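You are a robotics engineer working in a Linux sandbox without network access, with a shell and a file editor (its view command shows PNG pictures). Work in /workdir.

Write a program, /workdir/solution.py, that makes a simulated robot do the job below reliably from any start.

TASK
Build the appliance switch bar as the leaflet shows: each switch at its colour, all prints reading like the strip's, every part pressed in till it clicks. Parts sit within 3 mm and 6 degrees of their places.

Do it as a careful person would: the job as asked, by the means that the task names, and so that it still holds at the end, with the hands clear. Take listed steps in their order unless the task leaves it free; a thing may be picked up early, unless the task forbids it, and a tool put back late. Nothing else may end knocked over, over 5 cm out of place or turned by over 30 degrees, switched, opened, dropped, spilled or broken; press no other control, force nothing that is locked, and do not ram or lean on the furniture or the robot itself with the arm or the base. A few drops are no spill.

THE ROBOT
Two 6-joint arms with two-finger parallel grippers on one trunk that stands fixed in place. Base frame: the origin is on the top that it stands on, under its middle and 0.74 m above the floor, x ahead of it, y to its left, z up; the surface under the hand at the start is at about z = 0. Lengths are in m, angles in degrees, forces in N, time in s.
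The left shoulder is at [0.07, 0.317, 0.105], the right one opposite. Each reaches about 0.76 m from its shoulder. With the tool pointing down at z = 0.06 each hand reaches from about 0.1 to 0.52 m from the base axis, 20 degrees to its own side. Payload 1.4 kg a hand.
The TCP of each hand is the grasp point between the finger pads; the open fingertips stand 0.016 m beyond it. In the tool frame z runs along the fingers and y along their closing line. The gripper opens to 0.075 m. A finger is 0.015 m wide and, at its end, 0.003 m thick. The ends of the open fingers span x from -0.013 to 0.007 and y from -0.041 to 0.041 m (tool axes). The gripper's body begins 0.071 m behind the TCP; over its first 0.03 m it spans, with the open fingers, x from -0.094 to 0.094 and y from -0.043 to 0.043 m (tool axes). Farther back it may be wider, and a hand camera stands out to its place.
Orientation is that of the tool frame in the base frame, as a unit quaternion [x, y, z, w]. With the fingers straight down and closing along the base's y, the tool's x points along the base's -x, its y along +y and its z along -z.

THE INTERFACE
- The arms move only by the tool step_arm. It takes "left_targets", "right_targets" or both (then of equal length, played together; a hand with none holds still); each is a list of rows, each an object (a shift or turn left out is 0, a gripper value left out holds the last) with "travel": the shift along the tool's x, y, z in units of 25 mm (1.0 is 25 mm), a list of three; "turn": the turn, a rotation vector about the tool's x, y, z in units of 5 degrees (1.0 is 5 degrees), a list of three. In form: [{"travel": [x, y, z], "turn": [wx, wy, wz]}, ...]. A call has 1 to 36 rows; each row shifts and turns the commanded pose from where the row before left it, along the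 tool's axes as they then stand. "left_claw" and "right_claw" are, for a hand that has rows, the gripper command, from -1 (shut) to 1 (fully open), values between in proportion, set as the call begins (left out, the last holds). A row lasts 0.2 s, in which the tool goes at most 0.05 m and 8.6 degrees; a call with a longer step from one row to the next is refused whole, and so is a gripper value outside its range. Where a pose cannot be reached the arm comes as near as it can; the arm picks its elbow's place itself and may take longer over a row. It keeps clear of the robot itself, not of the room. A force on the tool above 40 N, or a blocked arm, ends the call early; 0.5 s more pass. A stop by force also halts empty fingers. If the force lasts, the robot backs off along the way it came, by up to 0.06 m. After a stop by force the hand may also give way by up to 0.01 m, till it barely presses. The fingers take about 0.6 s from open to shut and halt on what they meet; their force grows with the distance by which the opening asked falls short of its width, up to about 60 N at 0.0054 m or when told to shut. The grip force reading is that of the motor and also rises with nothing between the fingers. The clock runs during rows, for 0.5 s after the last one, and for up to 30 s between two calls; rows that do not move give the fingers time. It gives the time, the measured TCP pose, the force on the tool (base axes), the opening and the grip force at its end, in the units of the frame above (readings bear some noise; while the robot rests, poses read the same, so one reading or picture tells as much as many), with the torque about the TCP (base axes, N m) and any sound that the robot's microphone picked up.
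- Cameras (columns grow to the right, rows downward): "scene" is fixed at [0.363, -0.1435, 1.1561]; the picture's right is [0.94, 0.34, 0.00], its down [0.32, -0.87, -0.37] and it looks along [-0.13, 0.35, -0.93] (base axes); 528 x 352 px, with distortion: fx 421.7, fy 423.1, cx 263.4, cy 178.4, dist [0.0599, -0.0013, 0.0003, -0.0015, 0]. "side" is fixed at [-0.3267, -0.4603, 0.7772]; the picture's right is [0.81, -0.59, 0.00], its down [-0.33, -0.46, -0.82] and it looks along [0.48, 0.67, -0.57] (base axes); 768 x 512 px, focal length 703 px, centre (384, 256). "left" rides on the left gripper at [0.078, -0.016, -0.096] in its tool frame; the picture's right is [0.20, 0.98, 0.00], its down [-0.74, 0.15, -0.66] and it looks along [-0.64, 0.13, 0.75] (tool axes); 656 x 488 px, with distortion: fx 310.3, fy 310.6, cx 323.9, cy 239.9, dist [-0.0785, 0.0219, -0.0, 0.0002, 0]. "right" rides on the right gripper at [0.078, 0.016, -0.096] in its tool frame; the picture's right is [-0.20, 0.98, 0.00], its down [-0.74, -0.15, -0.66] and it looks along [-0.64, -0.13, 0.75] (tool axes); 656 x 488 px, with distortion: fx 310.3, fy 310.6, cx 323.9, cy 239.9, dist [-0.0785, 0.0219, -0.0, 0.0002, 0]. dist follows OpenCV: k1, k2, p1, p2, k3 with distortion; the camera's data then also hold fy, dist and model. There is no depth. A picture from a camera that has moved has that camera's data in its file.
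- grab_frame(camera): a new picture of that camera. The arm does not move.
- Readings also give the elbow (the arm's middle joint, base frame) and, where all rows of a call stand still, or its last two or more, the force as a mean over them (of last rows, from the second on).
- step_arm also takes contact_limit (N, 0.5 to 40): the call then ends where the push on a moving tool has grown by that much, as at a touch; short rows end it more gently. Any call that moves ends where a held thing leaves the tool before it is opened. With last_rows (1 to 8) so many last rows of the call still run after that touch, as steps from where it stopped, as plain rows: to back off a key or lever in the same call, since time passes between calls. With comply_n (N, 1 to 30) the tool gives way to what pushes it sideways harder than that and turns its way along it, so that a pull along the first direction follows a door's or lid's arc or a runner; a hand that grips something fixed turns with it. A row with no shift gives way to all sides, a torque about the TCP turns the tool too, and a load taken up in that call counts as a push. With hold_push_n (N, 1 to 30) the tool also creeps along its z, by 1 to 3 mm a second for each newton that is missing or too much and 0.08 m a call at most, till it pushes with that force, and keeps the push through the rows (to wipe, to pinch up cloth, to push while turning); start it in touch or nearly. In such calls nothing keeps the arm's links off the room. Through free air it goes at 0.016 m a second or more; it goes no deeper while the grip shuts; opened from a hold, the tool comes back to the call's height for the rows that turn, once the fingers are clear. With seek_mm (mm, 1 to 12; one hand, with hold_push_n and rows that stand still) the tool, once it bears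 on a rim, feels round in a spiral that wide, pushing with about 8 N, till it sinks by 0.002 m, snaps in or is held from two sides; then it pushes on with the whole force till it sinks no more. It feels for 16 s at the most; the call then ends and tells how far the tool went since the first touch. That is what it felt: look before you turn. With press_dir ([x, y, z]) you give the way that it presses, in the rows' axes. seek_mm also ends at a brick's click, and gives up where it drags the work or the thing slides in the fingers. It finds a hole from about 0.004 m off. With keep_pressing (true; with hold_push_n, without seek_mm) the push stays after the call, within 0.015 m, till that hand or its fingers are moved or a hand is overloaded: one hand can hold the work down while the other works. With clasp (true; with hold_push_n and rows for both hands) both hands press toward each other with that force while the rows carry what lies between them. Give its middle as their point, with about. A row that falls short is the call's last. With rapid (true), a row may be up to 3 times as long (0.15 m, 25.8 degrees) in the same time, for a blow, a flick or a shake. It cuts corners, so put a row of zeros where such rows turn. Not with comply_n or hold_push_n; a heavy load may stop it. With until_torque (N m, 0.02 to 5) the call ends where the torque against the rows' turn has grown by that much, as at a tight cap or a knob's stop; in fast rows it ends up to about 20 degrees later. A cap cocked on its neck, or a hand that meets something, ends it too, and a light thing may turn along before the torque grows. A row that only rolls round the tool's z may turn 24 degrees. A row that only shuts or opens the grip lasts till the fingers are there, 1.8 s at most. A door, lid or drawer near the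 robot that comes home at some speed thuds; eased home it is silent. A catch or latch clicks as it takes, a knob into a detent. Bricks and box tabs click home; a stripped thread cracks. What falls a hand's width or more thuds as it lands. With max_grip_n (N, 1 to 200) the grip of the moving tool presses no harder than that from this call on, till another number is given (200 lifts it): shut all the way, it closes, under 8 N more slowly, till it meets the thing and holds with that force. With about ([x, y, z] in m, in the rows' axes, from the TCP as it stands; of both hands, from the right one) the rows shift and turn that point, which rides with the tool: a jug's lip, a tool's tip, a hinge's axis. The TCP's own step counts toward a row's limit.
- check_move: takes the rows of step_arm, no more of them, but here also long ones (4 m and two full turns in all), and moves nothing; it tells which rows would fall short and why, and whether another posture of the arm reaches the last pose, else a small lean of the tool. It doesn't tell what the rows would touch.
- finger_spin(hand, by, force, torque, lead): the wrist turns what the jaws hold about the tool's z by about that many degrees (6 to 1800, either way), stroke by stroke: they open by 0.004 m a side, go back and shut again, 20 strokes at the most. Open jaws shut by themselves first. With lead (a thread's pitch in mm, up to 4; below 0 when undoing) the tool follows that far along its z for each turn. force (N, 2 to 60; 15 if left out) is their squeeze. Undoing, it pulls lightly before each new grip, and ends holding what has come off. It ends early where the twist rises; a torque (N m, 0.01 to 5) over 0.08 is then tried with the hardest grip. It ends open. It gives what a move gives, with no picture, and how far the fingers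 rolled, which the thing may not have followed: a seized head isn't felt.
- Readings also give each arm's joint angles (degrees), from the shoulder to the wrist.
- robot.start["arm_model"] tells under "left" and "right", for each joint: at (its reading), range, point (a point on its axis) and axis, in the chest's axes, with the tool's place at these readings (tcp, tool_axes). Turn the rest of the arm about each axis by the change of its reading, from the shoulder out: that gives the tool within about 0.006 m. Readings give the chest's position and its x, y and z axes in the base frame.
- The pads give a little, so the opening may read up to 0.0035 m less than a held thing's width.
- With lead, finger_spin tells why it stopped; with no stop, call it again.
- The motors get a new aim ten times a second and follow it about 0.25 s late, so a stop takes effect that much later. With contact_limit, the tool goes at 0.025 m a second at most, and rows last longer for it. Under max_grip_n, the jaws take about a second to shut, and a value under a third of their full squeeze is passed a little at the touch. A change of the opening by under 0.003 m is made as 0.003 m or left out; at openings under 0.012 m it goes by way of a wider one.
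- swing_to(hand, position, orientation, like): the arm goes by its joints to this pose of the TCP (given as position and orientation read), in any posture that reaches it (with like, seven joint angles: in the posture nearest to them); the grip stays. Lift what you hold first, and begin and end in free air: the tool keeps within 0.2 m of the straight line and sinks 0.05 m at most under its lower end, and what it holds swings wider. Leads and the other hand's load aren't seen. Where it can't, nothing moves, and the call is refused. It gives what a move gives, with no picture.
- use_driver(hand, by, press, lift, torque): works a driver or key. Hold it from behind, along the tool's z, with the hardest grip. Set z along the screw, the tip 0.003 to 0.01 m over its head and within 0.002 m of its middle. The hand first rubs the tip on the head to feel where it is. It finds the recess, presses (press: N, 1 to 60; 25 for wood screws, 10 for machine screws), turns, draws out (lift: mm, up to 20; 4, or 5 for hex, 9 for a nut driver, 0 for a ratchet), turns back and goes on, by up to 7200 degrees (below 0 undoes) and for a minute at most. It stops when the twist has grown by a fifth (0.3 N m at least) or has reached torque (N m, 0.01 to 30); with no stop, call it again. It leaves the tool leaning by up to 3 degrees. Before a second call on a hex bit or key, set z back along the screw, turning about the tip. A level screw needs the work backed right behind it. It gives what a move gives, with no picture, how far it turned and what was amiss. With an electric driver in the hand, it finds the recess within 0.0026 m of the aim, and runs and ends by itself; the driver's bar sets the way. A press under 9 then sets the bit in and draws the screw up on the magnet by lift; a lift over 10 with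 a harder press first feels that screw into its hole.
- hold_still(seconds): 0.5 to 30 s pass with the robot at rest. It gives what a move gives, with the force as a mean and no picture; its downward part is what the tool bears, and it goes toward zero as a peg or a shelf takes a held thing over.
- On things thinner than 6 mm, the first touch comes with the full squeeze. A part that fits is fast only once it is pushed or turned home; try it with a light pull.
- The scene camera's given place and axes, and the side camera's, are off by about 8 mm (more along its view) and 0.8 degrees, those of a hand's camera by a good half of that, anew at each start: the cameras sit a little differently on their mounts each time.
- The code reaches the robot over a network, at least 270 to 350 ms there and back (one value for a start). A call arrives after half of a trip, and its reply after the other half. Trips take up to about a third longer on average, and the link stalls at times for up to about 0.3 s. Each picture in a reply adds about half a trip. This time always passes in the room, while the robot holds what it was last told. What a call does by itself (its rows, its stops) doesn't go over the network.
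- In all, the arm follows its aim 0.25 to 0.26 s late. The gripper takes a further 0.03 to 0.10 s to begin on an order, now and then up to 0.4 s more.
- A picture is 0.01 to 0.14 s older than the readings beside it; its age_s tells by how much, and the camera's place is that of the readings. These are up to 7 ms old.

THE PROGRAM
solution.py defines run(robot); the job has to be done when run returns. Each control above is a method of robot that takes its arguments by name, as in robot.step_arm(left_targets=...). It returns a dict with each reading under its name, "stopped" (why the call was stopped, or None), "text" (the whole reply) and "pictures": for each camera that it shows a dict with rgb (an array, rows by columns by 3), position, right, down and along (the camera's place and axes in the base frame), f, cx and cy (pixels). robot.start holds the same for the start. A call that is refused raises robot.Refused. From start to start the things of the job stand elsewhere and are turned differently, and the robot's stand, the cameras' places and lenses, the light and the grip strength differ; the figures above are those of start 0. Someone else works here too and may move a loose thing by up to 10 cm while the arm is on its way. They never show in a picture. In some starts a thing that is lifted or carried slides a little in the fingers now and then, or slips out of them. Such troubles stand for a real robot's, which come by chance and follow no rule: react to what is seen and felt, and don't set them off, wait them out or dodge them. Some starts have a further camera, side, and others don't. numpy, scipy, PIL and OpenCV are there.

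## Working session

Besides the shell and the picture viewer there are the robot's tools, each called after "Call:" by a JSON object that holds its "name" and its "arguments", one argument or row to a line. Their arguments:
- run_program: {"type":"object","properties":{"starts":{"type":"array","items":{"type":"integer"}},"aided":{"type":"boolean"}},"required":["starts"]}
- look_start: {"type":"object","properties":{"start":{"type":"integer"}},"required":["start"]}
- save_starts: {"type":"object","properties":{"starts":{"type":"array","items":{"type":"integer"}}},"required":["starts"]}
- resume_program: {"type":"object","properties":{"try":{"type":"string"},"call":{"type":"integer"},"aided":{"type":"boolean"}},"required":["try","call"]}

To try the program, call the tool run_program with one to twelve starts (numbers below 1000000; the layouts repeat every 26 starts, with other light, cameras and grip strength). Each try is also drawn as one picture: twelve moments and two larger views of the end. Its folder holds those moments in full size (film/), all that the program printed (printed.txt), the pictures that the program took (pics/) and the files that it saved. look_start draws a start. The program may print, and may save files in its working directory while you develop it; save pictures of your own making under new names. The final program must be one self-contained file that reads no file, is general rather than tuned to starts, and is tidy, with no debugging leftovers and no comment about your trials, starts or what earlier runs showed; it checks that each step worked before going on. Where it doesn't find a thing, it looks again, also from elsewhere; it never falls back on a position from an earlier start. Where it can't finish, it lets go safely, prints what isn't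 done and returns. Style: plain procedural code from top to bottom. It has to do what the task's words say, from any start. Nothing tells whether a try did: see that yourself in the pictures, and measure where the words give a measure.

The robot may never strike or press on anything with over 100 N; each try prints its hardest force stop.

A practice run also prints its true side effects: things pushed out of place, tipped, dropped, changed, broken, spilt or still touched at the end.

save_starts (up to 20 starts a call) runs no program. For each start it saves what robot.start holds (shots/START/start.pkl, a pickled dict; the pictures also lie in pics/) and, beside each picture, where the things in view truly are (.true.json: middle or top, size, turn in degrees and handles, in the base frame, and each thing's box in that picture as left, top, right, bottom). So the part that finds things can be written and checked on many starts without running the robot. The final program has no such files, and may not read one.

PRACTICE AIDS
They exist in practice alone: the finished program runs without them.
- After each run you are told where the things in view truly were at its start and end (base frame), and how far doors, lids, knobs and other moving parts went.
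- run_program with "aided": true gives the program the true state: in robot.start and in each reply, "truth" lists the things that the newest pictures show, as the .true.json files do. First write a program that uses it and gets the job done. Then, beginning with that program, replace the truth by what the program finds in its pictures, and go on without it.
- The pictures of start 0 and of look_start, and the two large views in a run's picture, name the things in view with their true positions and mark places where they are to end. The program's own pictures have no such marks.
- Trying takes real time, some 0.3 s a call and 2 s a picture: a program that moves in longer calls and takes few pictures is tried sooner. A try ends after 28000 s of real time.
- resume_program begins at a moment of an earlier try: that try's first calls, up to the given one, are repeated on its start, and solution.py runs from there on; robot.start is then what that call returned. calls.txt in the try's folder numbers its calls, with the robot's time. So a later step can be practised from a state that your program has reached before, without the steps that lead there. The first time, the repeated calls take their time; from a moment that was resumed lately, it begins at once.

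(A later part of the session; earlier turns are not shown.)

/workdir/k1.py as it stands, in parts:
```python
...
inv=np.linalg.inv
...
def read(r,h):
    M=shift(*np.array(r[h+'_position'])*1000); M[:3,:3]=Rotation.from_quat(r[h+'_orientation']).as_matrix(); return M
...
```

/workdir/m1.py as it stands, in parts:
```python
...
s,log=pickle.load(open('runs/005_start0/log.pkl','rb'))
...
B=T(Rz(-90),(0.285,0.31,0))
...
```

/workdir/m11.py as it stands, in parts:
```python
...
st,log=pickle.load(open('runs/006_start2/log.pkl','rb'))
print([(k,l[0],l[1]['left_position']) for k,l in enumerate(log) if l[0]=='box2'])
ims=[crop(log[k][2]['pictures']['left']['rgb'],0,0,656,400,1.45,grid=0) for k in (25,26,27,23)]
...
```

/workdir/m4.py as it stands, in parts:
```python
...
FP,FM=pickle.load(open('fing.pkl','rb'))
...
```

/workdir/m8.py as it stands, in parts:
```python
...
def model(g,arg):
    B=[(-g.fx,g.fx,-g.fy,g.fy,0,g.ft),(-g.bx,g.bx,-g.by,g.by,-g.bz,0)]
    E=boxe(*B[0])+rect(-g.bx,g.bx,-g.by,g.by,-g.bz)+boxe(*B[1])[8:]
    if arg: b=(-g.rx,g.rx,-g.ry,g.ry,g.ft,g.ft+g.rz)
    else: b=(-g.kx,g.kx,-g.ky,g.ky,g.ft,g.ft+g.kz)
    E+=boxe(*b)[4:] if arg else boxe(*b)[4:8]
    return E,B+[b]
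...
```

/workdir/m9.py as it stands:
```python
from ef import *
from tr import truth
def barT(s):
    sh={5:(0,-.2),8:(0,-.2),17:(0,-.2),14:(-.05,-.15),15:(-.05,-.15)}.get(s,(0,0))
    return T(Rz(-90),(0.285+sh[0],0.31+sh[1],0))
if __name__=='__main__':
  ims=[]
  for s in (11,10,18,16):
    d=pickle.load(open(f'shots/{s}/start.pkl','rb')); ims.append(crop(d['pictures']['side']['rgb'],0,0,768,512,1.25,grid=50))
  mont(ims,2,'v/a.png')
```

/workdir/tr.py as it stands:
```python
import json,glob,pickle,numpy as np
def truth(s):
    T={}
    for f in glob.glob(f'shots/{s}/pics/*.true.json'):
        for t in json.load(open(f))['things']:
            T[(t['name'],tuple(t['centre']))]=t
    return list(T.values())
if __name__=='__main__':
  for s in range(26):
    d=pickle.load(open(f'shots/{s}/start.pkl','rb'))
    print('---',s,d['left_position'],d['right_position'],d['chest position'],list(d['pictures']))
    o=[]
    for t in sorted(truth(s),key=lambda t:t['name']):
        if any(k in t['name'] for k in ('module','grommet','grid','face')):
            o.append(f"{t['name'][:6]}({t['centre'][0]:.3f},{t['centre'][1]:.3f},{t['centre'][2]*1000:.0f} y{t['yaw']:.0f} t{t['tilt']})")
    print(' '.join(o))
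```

View /workdir/v/a.png

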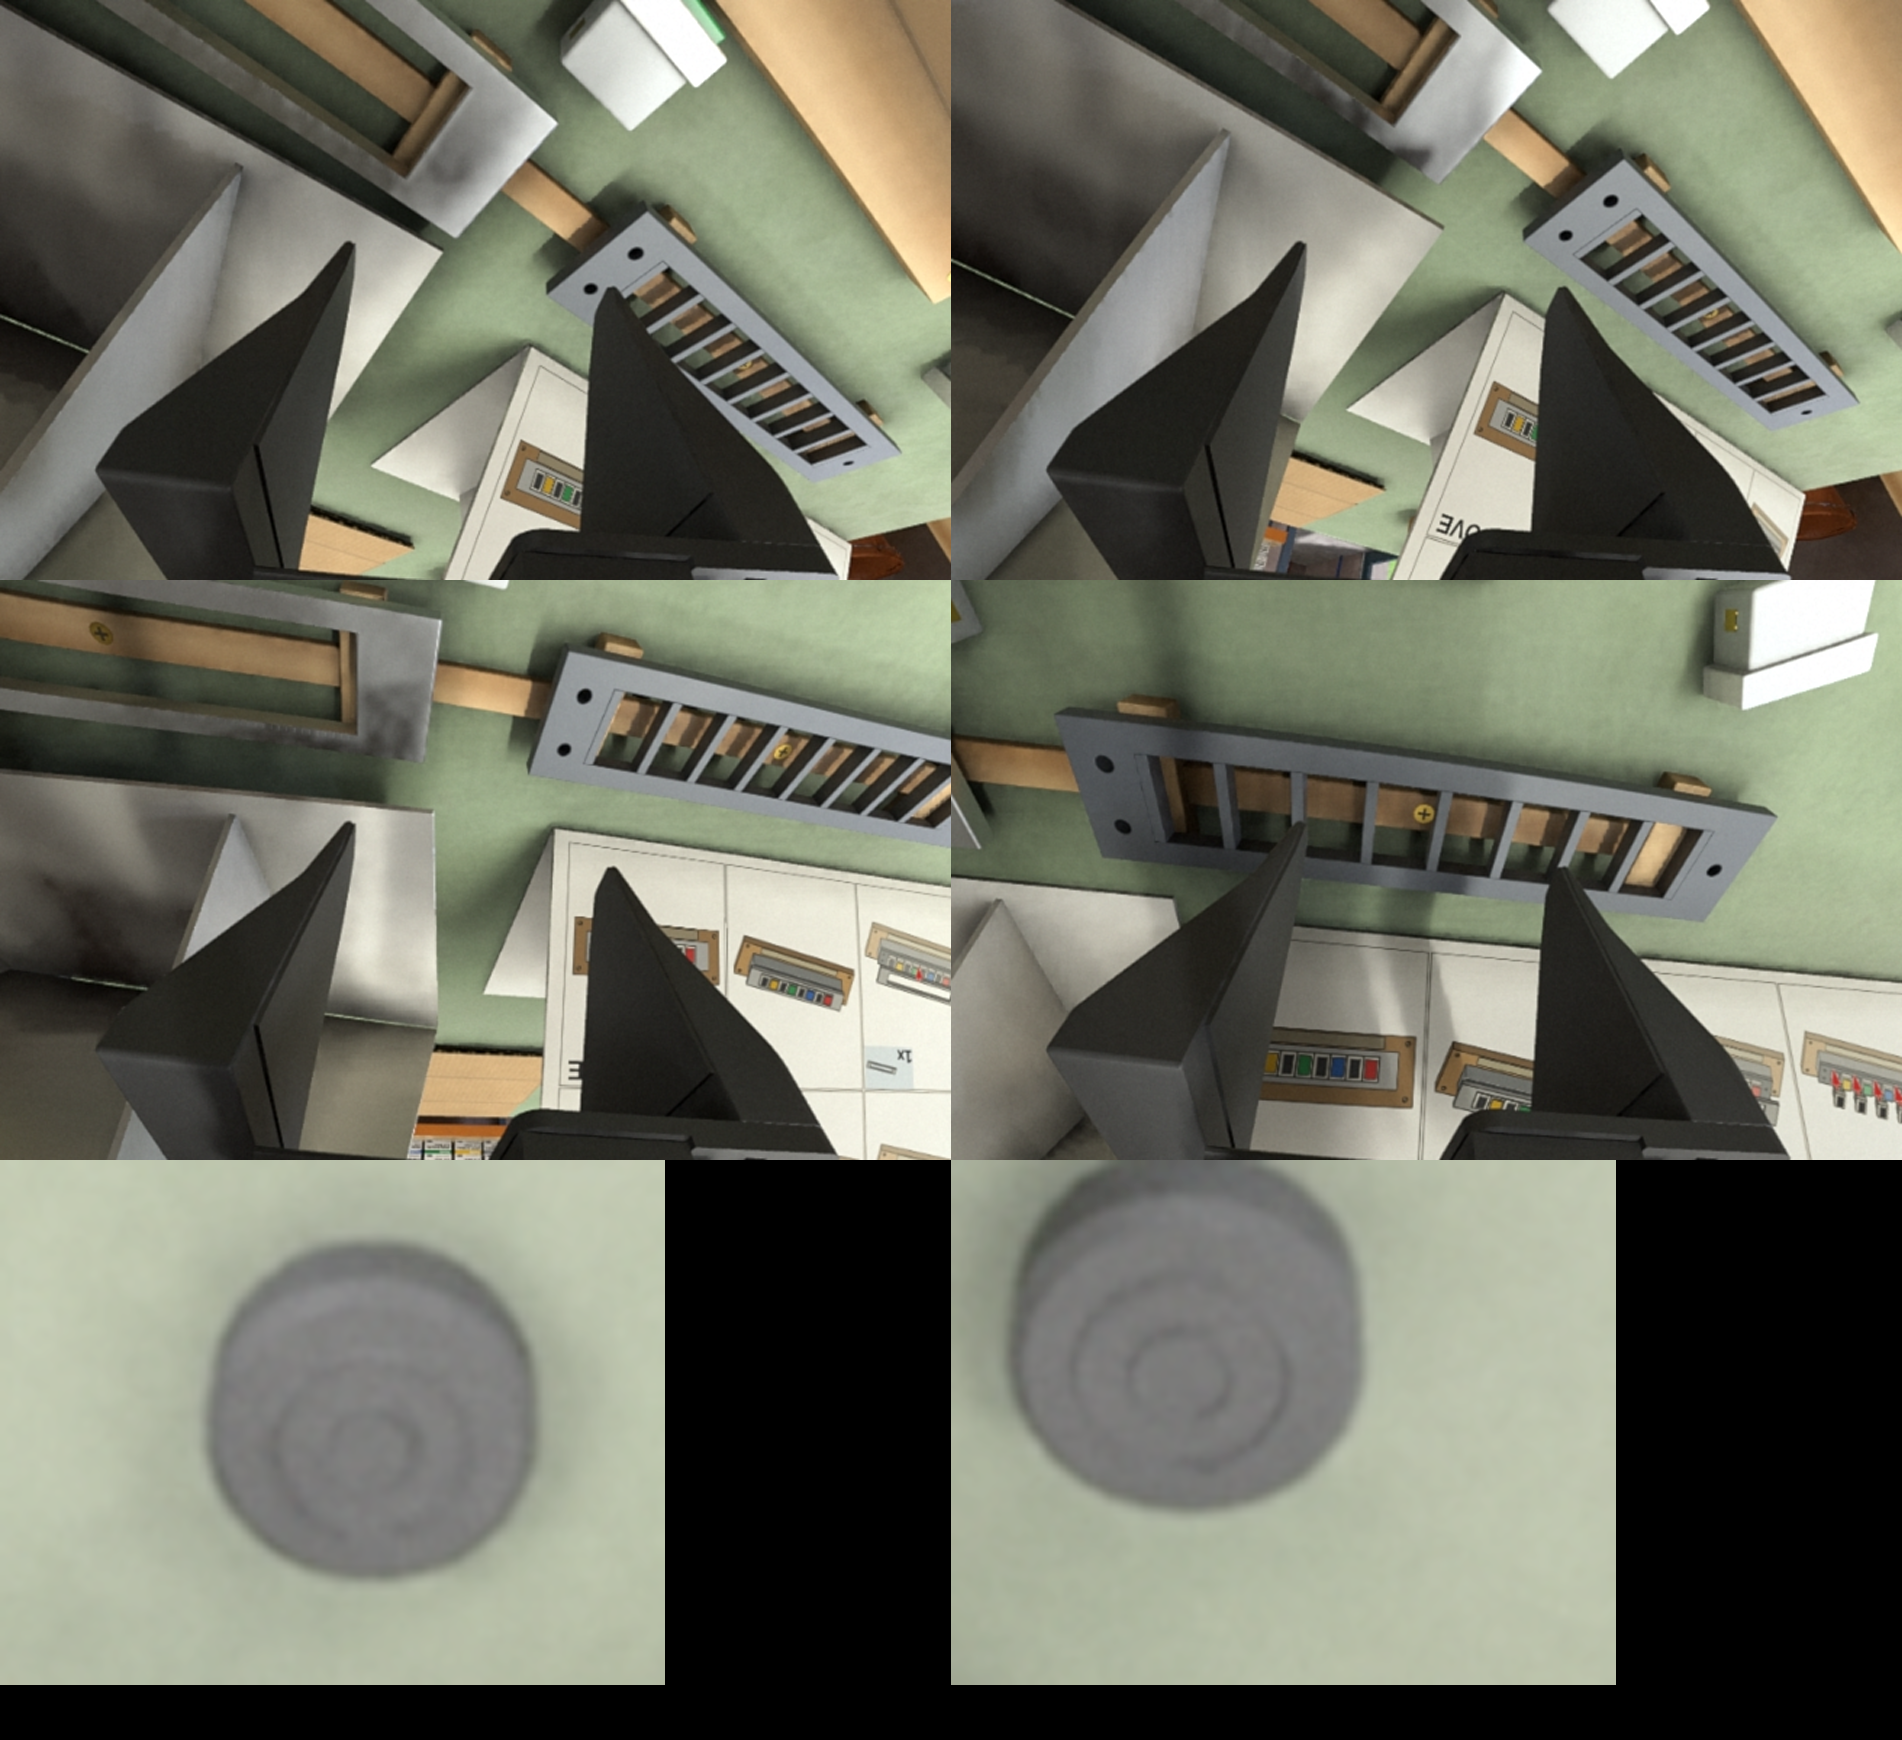

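```bash
mkdir -p /workdir/src; cd /workdir/src; cat > 1_geometry.py <<'E'
"""Builds the appliance switch bar: grommets, grid frame, switches, fuses, face plate.

Lengths are in mm, angles in degrees, and a pose is a 4 x 4 matrix. Everything is planned in
the frame of the bar, which is found in the pictures: the origin lies on the bench under the
box's middle, x runs along the bar the way the strip reads, y is the strip's "up", z is up.
Parts are found by fitting their edges to the hand cameras' pictures. Each sight of the bar
also improves a model of how far the arm truly is from its readings.
"""
from types import SimpleNamespace as Record

import cv2
import numpy as np
from numpy.linalg import inv, norm
from scipy.spatial.transform import Rotation

job = Record(robot=None, reading=None, hands={}, parts=[], random=np.random.default_rng(0))


class Trouble(Exception):
    """A step did not work out; the caller looks again and makes a new plan."""


# ---------------------------------------------------------------- poses and solids

def turn(axis, degrees):
    angle = np.radians(np.asarray(degrees, float))
    k = "xyz".index(axis)
    i, j = (k + 1) % 3, (k + 2) % 3
    pose = np.zeros(angle.shape + (4, 4))
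    pose[..., k, k] = pose[..., 3, 3] = 1
    pose[..., i, i] = pose[..., j, j] = np.cos(angle)
    pose[..., j, i], pose[..., i, j] = np.sin(angle), -np.sin(angle)
    return pose


def shift(x, y, z):
    offset = np.stack(np.broadcast_arrays(x, y, z), -1)
    pose = np.tile(np.eye(4), offset.shape[:-1] + (1, 1))
    pose[..., :3, 3] = offset
    return pose


def twist(six):
    """The pose for a shift and a rotation vector."""
    six = np.asarray(six, float)
    pose = shift(six[..., 0], six[..., 1], six[..., 2])
    pose[..., :3, :3] = Rotation.from_rotvec(np.radians(six[..., 3:])).as_matrix()
    return pose


def untwist(pose):
    rotation = np.degrees(Rotation.from_matrix(pose[..., :3, :3]).as_rotvec())
    return np.concatenate([pose[..., :3, 3], rotation], -1)


def carry(pose, points):
    return np.asarray(points, float) @ np.swapaxes(pose[..., :3, :3], -1, -2) + (
        pose[:3, 3] if pose.ndim == 2 else pose[..., None, :3, 3])


def raised(pose, height):
    return shift(0, 0, height) @ pose


def lattice(*axes):
    return np.stack(np.meshgrid(*axes, indexing="ij"), -1).reshape(-1, len(axes)).astype(float)


def rectangle(x0, x1, y0, y1, z):
    return np.array([(x0, y0, z), (x1, y0, z), (x1, y1, z), (x0, y1, z)], float)


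def circle(x, y, z, radius, sides=16):
    angle = np.arange(sides) * 2 * np.pi / sides
    radius = radius / np.cos(np.pi / sides)
    return np.c_[x + radius * np.cos(angle), y + radius * np.sin(angle), np.full(sides, z)]


def taper(low, high):
    """A solid is its eight corners; this one spans two level rectangles."""
    return np.r_[rectangle(*low), rectangle(*high)]


def block(x0, x1, y0, y1, z0, z1):
    return taper((x0, x1, y0, y1, z0), (x0, x1, y0, y1, z1))


def drum(radius, z0, z1, slabs=6):
    a, b = radius * np.cos(np.pi / 2 / slabs), radius * np.sin(np.pi / 2 / slabs)
    return list(carry(turn("z", np.arange(slabs) * 180 / slabs), block(-a, a, -b, b, z0, z1)))


def outline(corners):
    return list(zip(corners, np.roll(corners, -1, 0)))


def wires(solid):
    return outline(solid[:4]) + outline(solid[4:]) + list(zip(solid[:4], solid[4:]))


def spread_along(edges, spacing):
    """Points along edges, and the edges' directions at them."""
    points, directions = [], []
    for a, b in np.array(edges, float):
        count = max(1, round(norm(b - a) / spacing))
        points += [a + (b - a) * (k + 0.5) / count for k in range(count)]
        directions += [(b - a) / norm(b - a)] * count
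    return np.array(points), np.array(directions)


def faces(solids):
    """The solids' bounding planes, as 6 x solids x 4; inside is below zero."""
    quads = np.asarray(solids)[:, [(0, 1, 2, 3), (4, 5, 6, 7), (0, 1, 5, 4), (1, 2, 6, 5), (2, 3, 7, 6), (3, 0, 4, 7)]]
    normals = np.cross(quads[:, :, 2] - quads[:, :, 0], quads[:, :, 3] - quads[:, :, 1])
    middles = quads.mean(2)
    outward = np.sign((normals * (middles - middles.mean(1, keepdims=True))).sum(2, keepdims=True))
    normals *= outward / norm(normals, axis=2, keepdims=True)
    return np.concatenate([normals, -(normals * middles).sum(2, keepdims=True)], 2).swapaxes(0, 1)


def heights(planes, points):
    return (planes[..., :3] @ np.transpose(points) + planes[..., 3:]).astype(np.float32)


def distance(planes, points):
    return heights(planes, points).max(0).min(0)


def hidden(planes, points, eye, grown=-0.15):
    """Which points the solids, grown by so much, hide from the eye."""
    here, there = heights(planes, points) - grown, heights(planes, [eye]) - grown
    with np.errstate(divide="ignore", invalid="ignore"):
        crossing = here / (here - there)
    return (np.where(here > 0, crossing, 0).max(0) < np.where(there > 0, crossing, 1).min(0)).any(0)


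# ---------------------------------------------------------------- the parts and the bench

def make_shape(solids, edges, spacing, hull=None):
    points, directions = spread_along(edges, spacing)
    hull = solids if hull is None else hull
    skin = np.r_[np.concatenate(hull), spread_along(sum(map(wires, hull), []), 6 * spacing)[0]]
    return Record(solids=np.array(solids), planes=faces(solids), points=points, directions=directions,
                  hull=np.array(hull), skin=skin)


SLOTS = (np.arange(8) - 3.5) * 26
BOX_TOP, FLOOR = 47.9, 21.8
GRID_THICK, PLATE_THICK = 8.5, 9.0
FLANGE, BODY = 10.3, 22.2
CAP, STEM = 8.0, 7.0


def bar_shape():
    board, box = block(-159.9, 159.9, -54.9, 54.9, 0, 18), block(-127.9, 127.9, -25.8, 25.8, 18, BOX_TOP)
    solids = [board, block(-109, 109, -23.2, 23.2, 18, FLOOR),
              block(-127.9, 127.9, -25.8, -23.2, 18, BOX_TOP), block(-127.9, 127.9, 23.2, 25.8, 18, BOX_TOP),
              block(-127.9, -109, -25.8, 25.8, 18, BOX_TOP), block(109, 127.9, -25.8, 25.8, 18, BOX_TOP)]
    edges = wires(board) + wires(box) + outline(rectangle(-109, 109, -23.2, 23.2, BOX_TOP))
    edges += outline(rectangle(-110.2, 110.2, -52.1, -31.8, 18))
    for x in SLOTS[::2]:
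        edges += outline(rectangle(x - 11.1, x + 11.1, -40, -33.3, 18))
    for x in (-60, 60):
        edges += outline(circle(x, 0, FLOOR, 10))
    return make_shape(solids, edges, 4)


def frame_shape(length, width, thick, windows, holes=()):
    """A flat frame, its origin in the middle of its underside."""
    whole = block(-length, length, -width, width, 0, thick)
    side = windows[0][3]
    ribs = np.r_[-length, np.ravel([window[:2] for window in windows]), length].reshape(-1, 2)
    solids = [block(-length, length, -width, -side, 0, thick), block(-length, length, side, width, 0, thick)]
    solids += [block(a, b, -width, width, 0, thick) for a, b in ribs]
    edges = wires(whole) + sum((outline(rectangle(*window, thick)) for window in windows), [])
    edges += sum((outline(circle(x, y, thick, 2.7, 8)) for x, y in holes), [])
    return make_shape(solids, edges, 3.5, [whole] if holes else None)


def module_shape(face):
    """Its origin lies under the flange, z points out of the face and y is the print's "up"."""
    flange, body = block(-12.4, 12.4, -19, 19, 0, FLANGE), block(-10.2, 10.2, -16.45, 16.45, -BODY, 0)
    rocker = block(-9.65, 9.65, -14.4, 14.4, FLANGE, FLANGE + 3)
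    edges = wires(flange) + wires(body)[:4] + wires(body)[8:]
    if face == "rocker":
        return make_shape([flange, body, rocker], edges + wires(rocker)[4:], 2)
    if face == "label":
        edges += outline(rectangle(-8.7, 8.7, -14.6, 14.6, FLANGE + 0.25))
    return make_shape([flange, body], edges, 2, [flange, body, rocker])


def grommet_shape():
    """Its origin lies under the cap."""
    edges = outline(circle(0, 0, CAP, 13, 32)) + outline(circle(0, 0, 0, 13, 32)) + outline(circle(0, 0, -STEM, 9.5, 24))
    return make_shape(drum(13, 0, CAP) + drum(9.5, -STEM, 0), edges, 2.5, drum(13, 0, CAP, 4) + drum(9.5, -STEM, 0, 2))


BAR = bar_shape()
SHAPES = dict.fromkeys(("red", "yellow", "green", "blue"), module_shape("rocker"))
SHAPES.update(
    fuse=module_shape("label"), module=module_shape(None), grommet=grommet_shape(),
    grid=frame_shape(129, 27, GRID_THICK, [(x - 10.9, x + 10.9, -17, 17) for x in SLOTS], [(-117, 0), (117, -12), (117, 12)]),
    plate=frame_shape(134, 29, PLATE_THICK, [(-104.5, 104.5, -19.6, 19.6)]))
MODULES = ("red", "yellow", "green", "blue", "fuse", "module")

# The ways a part can rest on the bench.
UPRIGHT = shift(0, 0, BODY)
ON_SIDE = shift(0, 0, 12.35) @ turn("y", 84.4)
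MODULE_RESTS = [ON_SIDE, UPRIGHT, shift(0, 0, 18.9) @ turn("x", 83.5), shift(0, 0, FLANGE + 2) @ turn("y", 180)]
GROMMET_RESTS = [shift(0, 0, STEM)]

# What stands round the bar: the rack, three leaflet stands and the neighbouring job's place.
RACK = [block(-275, 275, 125, 145, 0, 6)] + [block(x - 9, x + 9, 99, 171, 0, 12) for x in (-260, -50, 50, 260)]
FURNITURE = [
    taper((-480, -48, 192, 385, 0), (-480, -48, 345, 360, 275)),
    taper((396, 830, 192, 385, 0), (396, 830, 345, 360, 275)),
    taper((-44, 387, 372, 390, 0), (-44, 387, 228, 245, 276)), block(-44, 387, 193, 390, 0, 6),
    *[taper((x - 8, x + 8, 198, 380, 0), (x - 8, x + 8, 258, 270, 215)) for x in (47, 298)],
    block(455, 900, -170, 200, 0, 80), block(690, 900, -170, 200, 0, 280)]
BENCH = (-490, 450, -330, 190)
E
cat > 2_arm.py <<'E'


# ---------------------------------------------------------------- the arms

LIMITS = np.array([(-140, 140), (-86, 116), (4, 173), (-86.5, 86.5), (-86, 86), (-116, 116)])
FRICTION = np.array([0.3, 0.6, 0.5, 0.32, 0.4, 0.32])  # how far each joint trails its command
EFFORT = np.array([1.2, 1.2, 1, 0.8, 0.7, 0.6])
FOLDED = np.array([0, -15, 100, 80, 0, 0.0])
DOWN = turn("y", 180)
# How large an arm's errors may be: joint offsets, sag, stand, tool and link lengths.
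ERROR_SIZES = np.r_[1, 1, 1, 3, 1.5, 2.5, 0.5, 0.7, 1.2, 0.3, 0.7, 0.3, 20, 20, 6, 0.6, 0.6, 1.5,
                    1, 1, 1, 0.2, 0.2, 0.2, 1.5, 1.5, 1.5]


def chain(q, longer=(0, 0, 0)):
    """Upper arm, forearm, wrist and tool in the frame of the arm's foot."""
    upper = turn("z", q[..., 0]) @ shift(20, 0, 0) @ turn("y", q[..., 1])
    fore = upper @ shift(0, 0, 264 + longer[0]) @ turn("y", q[..., 2])
    wrist = fore @ shift(-60, 0, 245 + longer[1]) @ turn("y", q[..., 3])
    tool = wrist @ shift(0, 0, 74 + longer[2]) @ turn("x", q[..., 4]) @ turn("z", q[..., 5]) @ shift(44, 0, 166.2)
    return upper, fore, wrist, tool


def unchain(tool):
    """The joint angles for a pose in the frame of the arm's foot; past reach, the elbow leaves its range."""
    x, y, z = np.moveaxis((tool @ [-44, 0, -166.2, 1])[..., :3], -1, 0)
    swing = np.degrees(np.arctan2(y, x))
    axes = turn("z", -swing) @ tool
    pitch = np.arctan2(axes[..., 0, 2], axes[..., 2, 2]) % (2 * np.pi)
    yaw, roll = -np.arcsin(np.clip(axes[..., 1, 2], -1, 1)), np.arctan2(axes[..., 1, 0], axes[..., 1, 1])
    out, up, fore = np.hypot(x, y) - 20 - 74 * np.sin(pitch), z - 74 * np.cos(pitch), np.hypot(60, 245)
    cosine = (out ** 2 + up ** 2 - 264 ** 2 - fore ** 2) / (2 * 264 * fore)
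    bend = np.arccos(np.clip(cosine, -1, 1))
    shoulder = np.arctan2(out, up) - np.arctan2(fore * np.sin(bend), 264 + fore * np.cos(bend))
    elbow = np.where(cosine < 0.985, bend + np.arctan2(60, 245), 0)
    return np.stack([swing, *np.degrees([shoulder, elbow, pitch - shoulder - elbow, yaw, roll])], -1)


def links(hand, q, errors=None):
    """Where the links truly are, in the bar's frame, when the joints read q."""
    errors = hand.errors if errors is None else errors
    angles = np.radians(np.moveaxis(q, -1, 0))
    upper, fore, pitch = np.cumsum(angles[1:4], 0)
    on_wrist = np.sin(pitch) / 2
    on_elbow = on_wrist + 0.84 * np.sin(fore - 0.24)
    loads = np.stack([on_elbow + 0.88 * np.sin(upper), on_elbow, on_wrist, np.cos(angles[5]),
                      np.sin(angles[4]), np.sin(angles[5])], -1)
    sag = (loads * errors[6:12]) @ np.eye(6)[[1, 2, 3, 3, 4, 4]]
    *arm, tool = (hand.stand @ twist(errors[12:18]) @ link for link in chain(q + errors[:6] + sag, errors[24:]))
    return *arm, tool @ twist(errors[18:24])


def tool_at(hand, q):
    return links(hand, q)[3]


def joints_for(hand, tool):
    """The joint readings that truly bring the tool to this pose."""
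    to_foot = inv(hand.stand @ twist(hand.errors[12:18]))
    ideal = unchain(to_foot @ tool)
    q = ideal - hand.errors[:6]
    for _ in range(2):
        q = q + np.clip(ideal - unchain(to_foot @ tool_at(hand, q)), -3, 3)
    return np.where(ideal[..., 2:3] > 0, q, 999)


def slack(q):
    """Degrees left to the nearest joint limit."""
    return np.minimum(q - LIMITS[:, 0], LIMITS[:, 1] - q).min(-1)


def sensitivity(hand, q):
    """How the tool's pose, in its own axes, changes with each of the arm's errors."""
    nudged = [links(hand, q, hand.errors + step)[3] for step in np.eye(len(ERROR_SIZES)) * 0.01]
    return untwist(inv(tool_at(hand, q)) @ np.array(nudged)).T / 0.01


def learn(hand, q, tool, noise):
    """Kalman update of the arm's errors from a sighting of the tool's true pose."""
    before = hand.errors
    for _ in range(2):
        slope = sensitivity(hand, q)
        gain = hand.doubt @ slope.T @ inv(slope @ hand.doubt @ slope.T + noise)
        hand.errors = before + gain @ (untwist(inv(tool_at(hand, q)) @ tool) + slope @ (hand.errors - before))
    hand.doubt = hand.doubt - gain @ slope @ hand.doubt


def set_up_hand(name):
    side = 1 if name == "left" else -1
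    foot = np.add(job.reading["arm_model"][name]["point"][0], job.reading["chest position"]) * 1000
    foot = shift(foot[0], foot[1], job.reading["chest position"][2] * 1000)
    mount = shift(78, -16 * side, -96.8)
    mount[:3, :3] = Rotation.from_matrix(np.transpose(
        [(0.2025 * side, 0.9793, 0), (-0.7387, 0.153 * side, -0.6565), (-0.643, 0.133 * side, 0.7543)])).as_matrix()
    job.hands[name] = Record(name=name, side=side, foot=foot, stand=foot, mount=mount, errors=0 * ERROR_SIZES,
                             doubt=np.diag(ERROR_SIZES ** 2), calibrated=False, command=None, held=None, grip=None)


def take_reading(reading):
    job.reading = reading
    for hand in job.hands.values():
        hand.read = shift(*np.multiply(reading[hand.name + "_position"], 1000))
        hand.read[:3, :3] = Rotation.from_quat(reading[hand.name + "_orientation"]).as_matrix()
        hand.q = unchain(inv(hand.foot) @ hand.read)
        hand.width = reading[hand.name + "_gripper_width"] * 1000
    return reading


# ---------------------------------------------------------------- keeping clear

# A finger's sections: z, back, front and thickness.
FINGER = np.array([(16, -5, 7.6, 2.8), (-12, -28.5, 7.8, 7.5), (-46, -58, 8, 22), (-62, -75, 9, 25)])


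def gripper_solids(width):
    pieces = [taper((b0, f0, 0, t0, z0), (b1, f1, 0, t1, z1))
              for (z0, b0, f0, t0), (z1, b1, f1, t1) in zip(FINGER, FINGER[1:])]
    finger = np.array(pieces) + (0, width / 2, 0)
    return np.r_[finger, finger * (1, -1, 1), [block(-94, 12, -62, 62, -100, -61)]]


def gripper_balls(hand, width):
    """Balls (x, y, z, radius) in the tool's frame that cover fingers, body and camera."""
    balls = []
    for z in (16, 11, 5, -3, -12, -22, -34, -46, -60):
        back, front, thick = (np.interp(-z, -FINGER[:, 0], FINGER[:, k]) for k in (1, 2, 3))
        section = [(front, 0), (front, thick), (back, 0), (back, thick * 0.6), ((back + front) / 2, thick * 0.8)]
        balls += [(x, side * (width / 2 + y), z, (16 - z) / 30) for x, y in section for side in (-1, 1)]
    balls += [(x, y, -84, 17) for x in (-81, -42, -2) for y in (-45, -15, 15, 45)]
    balls += [(-44, 0, z, 42) for z in (-120, -150, -180)]
    balls += [(*hand.mount[:3, 3] + (4, 0, -5), 23), (45, -10 * hand.side, -108, 14), (15, -5 * hand.side, -112, 14)]
    return np.array(balls)


def arm_solids(hand, q):
    """Foot, upper arm, forearm and wrist."""
    upper, fore, wrist, _ = links(hand, q)
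    foot = hand.stand @ twist(hand.errors[12:18])
    return [carry(foot, block(-38, 38, -102, 102, -105, -100)), *carry(foot, np.array(drum(46, -105, -45, 3))),
            carry(foot @ turn("z", q[0]), block(-40, 58, -42, 42, -45, 40)), carry(upper, block(-34, 34, -36, 36, 0, 305)),
            carry(fore, block(-95, 35, -40, 40, -35, 280)), carry(wrist, block(-105, 40, -45, 45, -40, 180))]


def surroundings(hand, but=None):
    """All solids that the hand could meet, except one part and its own arm."""
    other = job.hands["right" if hand.name == "left" else "left"]
    mast = carry(hand.stand @ inv(hand.foot), block(-48, 48, -48, 48, 0, 800))
    solids = [*BAR.solids, *RACK, *FURNITURE, mast, *arm_solids(other, other.q),
              carry(tool_at(other, other.q), block(-100, 105, -70, 70, -130, 25))]
    for part in job.parts:
        if part is not but and part is not hand.held:
            solids += list(carry(part.pose, SHAPES[part.kind].hull))
    return solids


def clearance(hand, q, planes, width, load=None):
    """For each posture, the least gap from the hand (with the load's points) and arm to everything else."""
    upper, fore, wrist, tool = links(hand, q)
    balls = gripper_balls(hand, width)
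    if load is not None:
        balls = np.r_[balls, np.c_[load, np.zeros(len(load))]]
    hand_points = carry(tool, balls[:, :3])
    arm_points = [carry(wrist, [(0, 0, 0), (-50, 0, 35), (-68, 0, 74)]), carry(fore, [(-60, 0, z) for z in (40, 110, 180)]),
                  carry(upper, [(0, 0, 264)])]
    points = np.concatenate([hand_points, *arm_points], 1)
    radii = np.r_[balls[:, 3], 45, 42, 46, 45, 42, 42, 55]
    gaps = np.minimum(distance(planes, points.reshape(-1, 3)).reshape(len(q), -1), points[..., 2]) - radii
    to_own_arm = []
    for frame, low, high, radius in ((upper, 0, 264, 48), (hand.stand @ twist(hand.errors[12:18]), -105, 0, 52)):
        local = hand_points @ frame[..., :3, :3] + inv(frame)[..., None, :3, 3]
        local[..., 2] -= np.clip(local[..., 2], low, high)
        to_own_arm.append((norm(local, axis=2) - radius - balls[:, 3]).min(1))
    return np.minimum(gaps.min(1), np.min(to_own_arm, 0))


def load_points(hand):
    return None if hand.held is None else carry(hand.grip, SHAPES[hand.held.kind].skin)


# ---------------------------------------------------------------- moving

def claw_for(width):
    return float(np.clip(width / 37.5 - 1, -1, 1))


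def anchor(hand):
    """Makes the commanded pose known, which it is not at the start or after a stop."""
    if hand.command is None:
        hand.aim, hand.lean = np.clip(hand.q, LIMITS[:, 0], LIMITS[:, 1]), np.zeros(6)
        command = hand.foot @ chain(hand.aim)[3]
        take_reading(job.robot.swing_to(hand=hand.name, position=(command[:3, 3] / 1000).tolist(),
                                        orientation=Rotation.from_matrix(command[:3, :3]).as_quat().tolist()))
        hand.command = command


def step(hand, rows, claw=None, **options):
    options[hand.name + "_targets"] = [{"travel": (row[:3] / 25).tolist(), "turn": (row[3:] / 5).tolist()} for row in rows]
    if claw is not None:
        options[hand.name + "_claw"] = claw
    reading = take_reading(job.robot.step_arm(**options))
    if reading["stopped"] or "hold_push_n" in options:
        hand.command = None
    return reading


def follow(hand, postures, pace=1.0, claw=None):
    """Moves the joints through the postures, leading each by its friction and easing in and out."""
    anchor(hand)
    commands = [hand.command]
    for q in postures:
        start = hand.aim + hand.lean * FRICTION
        hand.lean = np.where(np.abs(q - hand.aim) > 0.04, np.sign(q - hand.aim), hand.lean)
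        hand.aim = q
        path = hand.foot @ chain(np.linspace(start, q + hand.lean * FRICTION, 9))[3]
        pieces = untwist(inv(path[:-1]) @ path[1:])
        length = 8 * max(norm(pieces[:, :3], axis=1).max() / (46 * pace), norm(pieces[:, 3:], axis=1).max() / 8)
        share = np.r_[0.5, np.ones(int(np.ceil(length)) - 1), 0.35, 0.15] if length > 0.5 else np.ones(1)
        share = (np.cumsum(share) / share.sum())[:, None]
        commands += list(hand.foot @ chain(start + share * (q + hand.lean * FRICTION - start))[3])
    hand.command = commands[-1]
    rows = untwist(inv(commands[:-1]) @ np.array(commands[1:]))
    for first in range(0, len(rows), 36):
        reading = step(hand, rows[first:first + 36], claw)
        if reading["stopped"]:
            raise Trouble("the arm was stopped: %s" % reading["stopped"])


def glide(hand, tool, pace=0.5, claw=None):
    """A short straight move of the tool."""
    anchor(hand)
    start = tool_at(hand, hand.aim)
    way = untwist(inv(start) @ tool)
    pieces = int(norm(way[:3]) // 35) + 1
    postures = joints_for(hand, start @ twist(np.outer(np.arange(1, pieces + 1) / pieces, way)))
    if slack(postures).min() < -4:
        raise Trouble("a pose is out of reach")
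    follow(hand, np.clip(postures, LIMITS[:, 0] - 0.8, LIMITS[:, 1] + 0.8), pace, claw)


def nudge(hand, point, offset):
    """Shifts a point of the tool by a small offset, using the joints that follow small steps best."""
    joints = [1, 3, 4]
    tools = tool_at(hand, hand.aim + np.r_[np.zeros((1, 6)), np.eye(6)[joints] * 0.01])
    slope = (carry(tools[1:], [point])[:, 0] - carry(tools[0], point)).T / 0.01
    change = np.linalg.solve(slope.T @ slope + 0.05 * np.eye(3), slope.T @ offset)
    change[np.abs(change) * norm(slope, axis=0) < (0.5, 0.15, 0.15)] = 0
    q = hand.aim.copy()
    q[joints] += np.clip(change, -2, 2)
    follow(hand, [np.clip(q, LIMITS[:, 0] - 0.8, LIMITS[:, 1] + 0.8)])


def settle(hand, tool, within):
    """Trims the tool's position by the readings."""
    for _ in range(3):
        offset = tool[:3, 3] - tool_at(hand, hand.q)[:3, 3]
        if norm(offset) < within or norm(offset) > 7:
            break
        nudge(hand, (0, 0, 0), offset)
    return norm(tool[:3, 3] - tool_at(hand, hand.q)[:3, 3])


def travel(hand, goal, width=None):
    """Goes to a posture by the shortest clear way over up to two stops."""
    anchor(hand)
    planes, load = faces(surroundings(hand)), load_points(hand)
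    widest = hand.width if width is None else max(width, hand.width)
    ends = np.array([hand.aim, goal])
    tools = tool_at(hand, ends)
    room = clearance(hand, ends, planes, widest, load)
    lifted = joints_for(hand, np.concatenate([raised(tools, height) for height in (25, 55, 90)]))
    folded = np.where([1, 0, 0, 0, 0, 1], ends, FOLDED)
    stops = np.r_[lifted, folded, (ends + folded) / 2, [(ends.mean(0) + folded.mean(0) * share) / (1 + share) for share in (0.3, 1)]]
    stops = np.r_[stops, stops[job.random.integers(6, len(stops), 24)] + job.random.normal(0, 14, (24, 6))]
    stops = np.r_[ends, stops[slack(stops) > 0]]
    checked = {}

    def clear(a, b, margin):
        if (a, b) not in checked:
            q = np.linspace(stops[a], stops[b], int(norm((stops[a] - stops[b]) * EFFORT) / 2.5) + 3)
            away = norm(tool_at(hand, q)[:, None, :3, 3] - tools[:, :3, 3], axis=2)
            checked[a, b] = clearance(hand, q, planes, widest, load), (room - 1.5 + away / 5).min(1)
        gap, allowed = checked[a, b]
        return (gap >= np.minimum(allowed, margin)).all()

    between = range(2, len(stops))
    routes = [(0, 1)] + [(0, a, 1) for a in between] + [(0, a, b, 1) for a in between for b in between if a != b]
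    routes.sort(key=lambda route: (norm(np.diff(stops[list(route)], axis=0) * EFFORT, axis=1) + 10).sum())
    for margin in (16, 8):
        for route in routes:
            legs = list(zip(route, route[1:]))
            if all(clear(a, b, margin) for a, b in [legs[0], legs[-1]] + legs):
                return follow(hand, stops[list(route[1:])], claw=None if width is None else claw_for(width))
    raise Trouble("no clear way for the arm")
E
cat > 3_vision.py <<'E'


# ---------------------------------------------------------------- fitting shapes to pictures

def make_view(picture, camera=None):
    """An undistorted picture with its camera's pose and maps of its edges by direction."""
    lens = np.array([(picture["f"], 0, picture["cx"]), (0, picture.get("fy", picture["f"]), picture["cy"]), (0, 0, 1)])
    size = picture["rgb"].shape[1::-1]
    maps = cv2.initUndistortRectifyMap(lens, np.array(picture.get("dist", np.zeros(5)), float), None, lens, size, cv2.CV_32F)
    rgb = cv2.remap(picture["rgb"].astype(np.float32), *maps, cv2.INTER_CUBIC, borderMode=cv2.BORDER_REPLICATE)
    rgb = cv2.GaussianBlur(np.clip(rgb, 0, 255), (0, 0), 0.6)
    if camera is None:
        camera = shift(*np.multiply(picture["position"], 1000))
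        camera[:3, :3] = Rotation.from_matrix(np.transpose([picture[k] for k in ("right", "down", "along")])).as_matrix()
    return Record(rgb=rgb, lens=lens, size=np.array(size), camera=camera, screens=[], edge_maps={})


def edge_maps(view, blur):
    if 0 not in view.edge_maps:
        soft = cv2.GaussianBlur(np.sqrt(view.rgb + 8), (0, 0), 0.7)
        dx, dy = (cv2.Sobel(soft, cv2.CV_32F, k, 1 - k, scale=1 / 8) for k in (1, 0))
        xx, xy, yy = ((a * b).sum(2) for a, b in ((dx, dx), (dx, dy), (dy, dy)))
        strength, angle = (xx + yy) / (xx + yy + 0.12), np.arctan2(2 * xy, xx - yy)
        view.edge_maps[0] = [strength * np.maximum(np.cos(angle - np.float32(k * np.pi / 4)), 0) ** 2 for k in range(8)]
    if blur not in view.edge_maps:
        kernel = cv2.getStructuringElement(cv2.MORPH_ELLIPSE, (blur | 1, blur | 1))
        maps = np.array([cv2.GaussianBlur(cv2.dilate(one, kernel), (0, 0), blur / 2) for one in view.edge_maps[0]])
        maps -= 0.6 * maps.mean(0)
        maps[:, [0, -1]] = maps[:, :, [0, -1]] = 0
        view.edge_maps[blur] = maps
    return view.edge_maps[blur]


def project(view, points, pose=np.eye(4)):
    seen = carry(inv(view.camera) @ pose, points) @ view.lens.T
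    return seen[..., :2] / np.maximum(seen[..., 2:], 1e-3)


def in_frame(view, pixels, border):
    return ((pixels > border) & (pixels < view.size - 1 - border)).all(-1)


def colours_at(view, pixels):
    pixels = np.atleast_3d(pixels.astype(np.float32)).reshape(len(pixels), -1, 2)
    return cv2.remap(view.rgb, pixels, None, cv2.INTER_LINEAR, borderMode=cv2.BORDER_REPLICATE)


def visible_edges(view, shape, pose, screens=None):
    """The shape's edge points that can be seen, with the edges' normals in the picture."""
    pixels = project(view, shape.points, pose)
    along = project(view, shape.points + shape.directions, pose) - pixels
    length = norm(along, axis=1)
    shown = in_frame(view, pixels, 4) & (length > 0.15)
    if shape.planes is not None:
        shown[shown] = ~hidden(shape.planes, shape.points[shown], (inv(pose) @ view.camera)[:3, 3])
    if screens is not None:
        shown[shown] = ~hidden(screens, carry(pose, shape.points[shown]), view.camera[:3, 3])
    return shape.points[shown], along[shown, ::-1] * (-1, 1) / length[shown, None]


def rate(view, shape, poses, blur, screens=None, most=160):
    """How well each of some like poses of the shape lies on the picture's edges."""
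    points, normals = visible_edges(view, shape, poses[0], screens)
    if len(points) < 12:
        return np.zeros(len(poses))
    every = len(points) // most + 1
    layer = np.round(np.arctan2(normals[::every, 1], normals[::every, 0]) * 8 / np.pi).astype(int) % 8
    x, y = np.moveaxis(np.clip(project(view, points[::every], poses) + 0.5, 0, view.size - 1).astype(int), -1, 0)
    return edge_maps(view, blur)[layer, y, x].mean(1)


def edge_offsets(view, pixels, normals, reach):
    """How far along its normal the picture has an edge for each pixel, and how far to trust it."""
    steps = np.arange(-reach - 2.0, reach + 3)
    across = pixels[:, None] + steps[:, None] * normals[:, None]
    profile = sum(colours_at(view, across + k * normals[:, None, ::-1] * (-1, 1)) for k in (-2, 0, 2)) / 3
    slope = norm(profile[:, 2:] - profile[:, :-2], axis=2) / 2
    middle = slope[:, 1:-1]
    contrast = middle / np.sqrt(profile[:, 2:-2].mean(2) / 128 + 0.15)
    peaks = (middle >= slope[:, :-2]) & (middle > slope[:, 2:]) & (contrast > 4.5)
    merit = peaks * np.sqrt(contrast) * np.exp(-(steps[2:-2] / reach) ** 2)
    row, best = np.arange(len(pixels)), merit.argmax(1)
    a, b, c = (slope[row, best + k] for k in range(3))
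    trust = peaks[row, best] * np.minimum(1, contrast[row, best] / 16)
    return np.where(trust > 0, steps[best + 2] + 0.5 * (a - c) / np.minimum(a - 2 * b + c, -1e-6), 0), trust


def align(view, shape, pose, pivot, doubt, screens=None, move=np.zeros(6), reaches=(6, 4, 3, 2, 2)):
    """Moves the shape about the pivot, within the doubt, till its edges lie on the picture's."""
    local, prior = inv(pivot) @ pose, np.diag(1 / np.square(doubt))
    for reach in reaches:
        points, normals = visible_edges(view, shape, pivot @ twist(move) @ local, screens)
        if len(points) < 12:
            return Record(pose=pose, score=0, count=0)
        pixels = project(view, points, pivot @ twist(move) @ local)
        offsets, trust = edge_offsets(view, pixels, normals, reach)
        nudged = project(view, points, pivot @ twist(move + np.eye(6) * 0.01) @ local)
        slope = ((nudged - pixels) * normals).sum(2).T / 0.01
        change = np.zeros(6)
        for _ in range(4):
            misses = offsets - slope @ change
            weights = trust / (1 + (misses * 4 / reach) ** 2) ** 2 * 4 / reach ** 2
            knowledge = slope.T @ (slope * weights[:, None])
            change = np.linalg.solve(knowledge + prior, slope.T @ (weights * offsets) - prior @ move)
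        move = move + change
    hits = (trust > 0) & (np.abs(misses) < 0.8)
    return Record(pose=pivot @ twist(move) @ local, score=hits.mean(), count=len(points), move=move, knowledge=knowledge)


def fit(view, shape, pose, pivot, doubt, screens=None, enough=0.7, tries=3):
    """Like align, but if that fails it searches the whole doubt from coarse to fine."""
    doubt = np.array(doubt, float)
    best = align(view, shape, pose, pivot, doubt, screens)
    for _ in range(tries):
        if best.score >= enough:
            break
        moves = np.zeros((1, 6))
        for blur, share in ((9, 1), (5, 0.4), (3, 0.15)):
            moves = np.r_[moves, moves[job.random.integers(len(moves), size=2500)] + job.random.normal(size=(2500, 6)) * doubt * share]
            moves = moves[np.argsort(-rate(view, shape, pivot @ twist(moves) @ inv(pivot) @ pose, blur, screens))[:12]]
        for move in moves[[0, 5]]:
            best = max(best, align(view, shape, pose, pivot, doubt, screens, move), key=lambda result: result.score)
    return best


def calibrate_mount(hand, view):
    """Finds where the camera sits on the gripper from the edges of the fingers."""
    edges = []
    for side, corners in ((-1, [(7.44, 2.83, 15.96), (6.8, 0, 15.96), (7.57, 7.74, -11.82), (7.62, 21.11, -44),
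                                (-4.98, -0.4, 14.61), (-45.9, 2.05, -32)]),
                          (1, [(7.77, 2.69, 15.7), (6.78, 0, 15.7), (8.08, 7.29, -11.96), (8.21, 22.11, -48),
                               (-4.59, -0.38, 14.54), (-45.5, 1.83, -32)])):
        corners = (np.array(corners) + (0, hand.width / 2, 0)) * (1, side * hand.side, 1)
        edges += list(corners[[(0, 2), (2, 3), (0, 1), (4, 5)], :])
    points, directions = spread_along(edges, 1)
    fingers = Record(points=points, directions=directions, planes=None)
    view.camera = hand.mount
    result = fit(view, fingers, np.eye(4), shift(*hand.mount[:3, 3]), (5, 5, 5, 0.3, 0.3, 0.3), enough=0.9)
    if result.score > 0.6:
        hand.mount = inv(result.pose) @ hand.mount
    return result.score > 0.6


def built_shape():
    """The bar with all that has been fitted to it so far."""
    pieces = [(BAR, np.eye(4))] + [(SHAPES[part.kind], part.pose) for part in job.parts if part.fitted and part.kind != "grommet"]
    return Record(points=np.concatenate([carry(pose, shape.points) for shape, pose in pieces]),
                  directions=np.concatenate([shape.directions @ pose[:3, :3].T for shape, pose in pieces]),
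                  planes=faces(np.concatenate([carry(pose, shape.solids) for shape, pose in pieces])))


def look(hand):
    """A picture from the hand, placed by the bar where that is in sight, else by the arm's model."""
    picture = job.robot.grab_frame(camera=hand.name)["pictures"][hand.name]
    tool = tool_at(hand, hand.q)
    view = make_view(picture, tool @ hand.mount)
    gripper = list(gripper_solids(hand.width))
    held = [] if hand.held is None else list(carry(hand.grip, SHAPES[hand.held.kind].solids))
    screens = faces([*carry(tool, np.array(gripper + held)), *arm_solids(hand, hand.q)[:-2], *FURNITURE])
    slope = sensitivity(hand, hand.q)
    floor = np.array([0.45, 0.45, 0.45, 0.17, 0.17, 0.17])
    doubt = np.sqrt(np.diag(slope @ hand.doubt @ slope.T) + 4 * floor ** 2)
    bar = built_shape()
    view.placed = False
    if len(visible_edges(view, bar, np.eye(4), screens)[0]) > 70:
        result = fit(view, bar, np.eye(4), tool, doubt, screens, 0.65, 2 if hand.calibrated else 10)
        view.placed = result.score > (0.5 if hand.calibrated else 0.62) and result.count > 70
        if view.placed:
            tool = inv(result.pose) @ tool
            learn(hand, hand.q, tool, np.diag(floor ** 2) + 4 * inv(result.knowledge + np.eye(6) * 1e-3))
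    view.hand, view.tool, view.camera = hand, tool, tool @ hand.mount
    view.bias = inv(tool) @ tool_at(hand, hand.q)
    view.screens = [*carry(tool, np.array(gripper)), *arm_solids(hand, hand.q)[:-2]]
    view.doubt = np.where(view.placed, floor * 2, doubt)
    return view


def search_bar(view):
    """Likely poses of the bar on the bench, in the frame that the view's camera is given in."""
    places = lattice(np.arange(120, 460, 6), np.arange(-150, 520, 6))
    places = places[np.argsort(norm(places - places.mean(0), axis=1))]
    blur = 3 if view.camera[2, 3] > 600 else 9
    guesses = []
    for angle in np.arange(-126, -53, 4):
        poses = shift(*places.T, 0) @ turn("z", angle)
        poses = poses[in_frame(view, project(view, poses[:, :3, 3]), 20)]
        if len(poses):
            scores = rate(view, BAR, poses, blur)
            guesses += [(scores[k], poses[k]) for k in np.argsort(-scores)[:40:10]]
    guesses.sort(key=lambda guess: -guess[0])
    doubt = (8, 8, 8, 1, 1, 3) if blur == 3 else (15, 15, 12, 4, 4, 4)
    results = [fit(view, BAR, pose, pose, doubt, tries=int(blur > 3)) for _, pose in guesses[:12]]
    return max(results, key=lambda result: result.score, default=Record(score=0))


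# ---------------------------------------------------------------- recognising the parts

def hue_name(colours):
    """The rocker colour of each pixel, or "" where it is too pale or too dark for one."""
    hue, saturation, value = cv2.cvtColor(np.float32(colours).reshape(-1, 1, 3) / 255, cv2.COLOR_RGB2HSV)[:, 0].T
    names = np.select([(hue < 16) | (hue > 330), (hue > 36) & (hue < 66) & (saturation > 0.66),
                       (hue > 105) & (hue < 170), (hue > 195) & (hue < 250)], ["red", "yellow", "green", "blue"], "")
    return np.where((saturation > 0.48) & (value > 0.13), names, "")


def commonest_hue(colours, share):
    names = hue_name(colours)
    best = max(("red", "yellow", "green", "blue"), key=lambda name: (names == name).sum())
    return best if (names == best).mean() > share else "fuse"


def read_module(view, part, screens):
    """Reads a module's colour and which way its print runs, if this view shows them better than before."""
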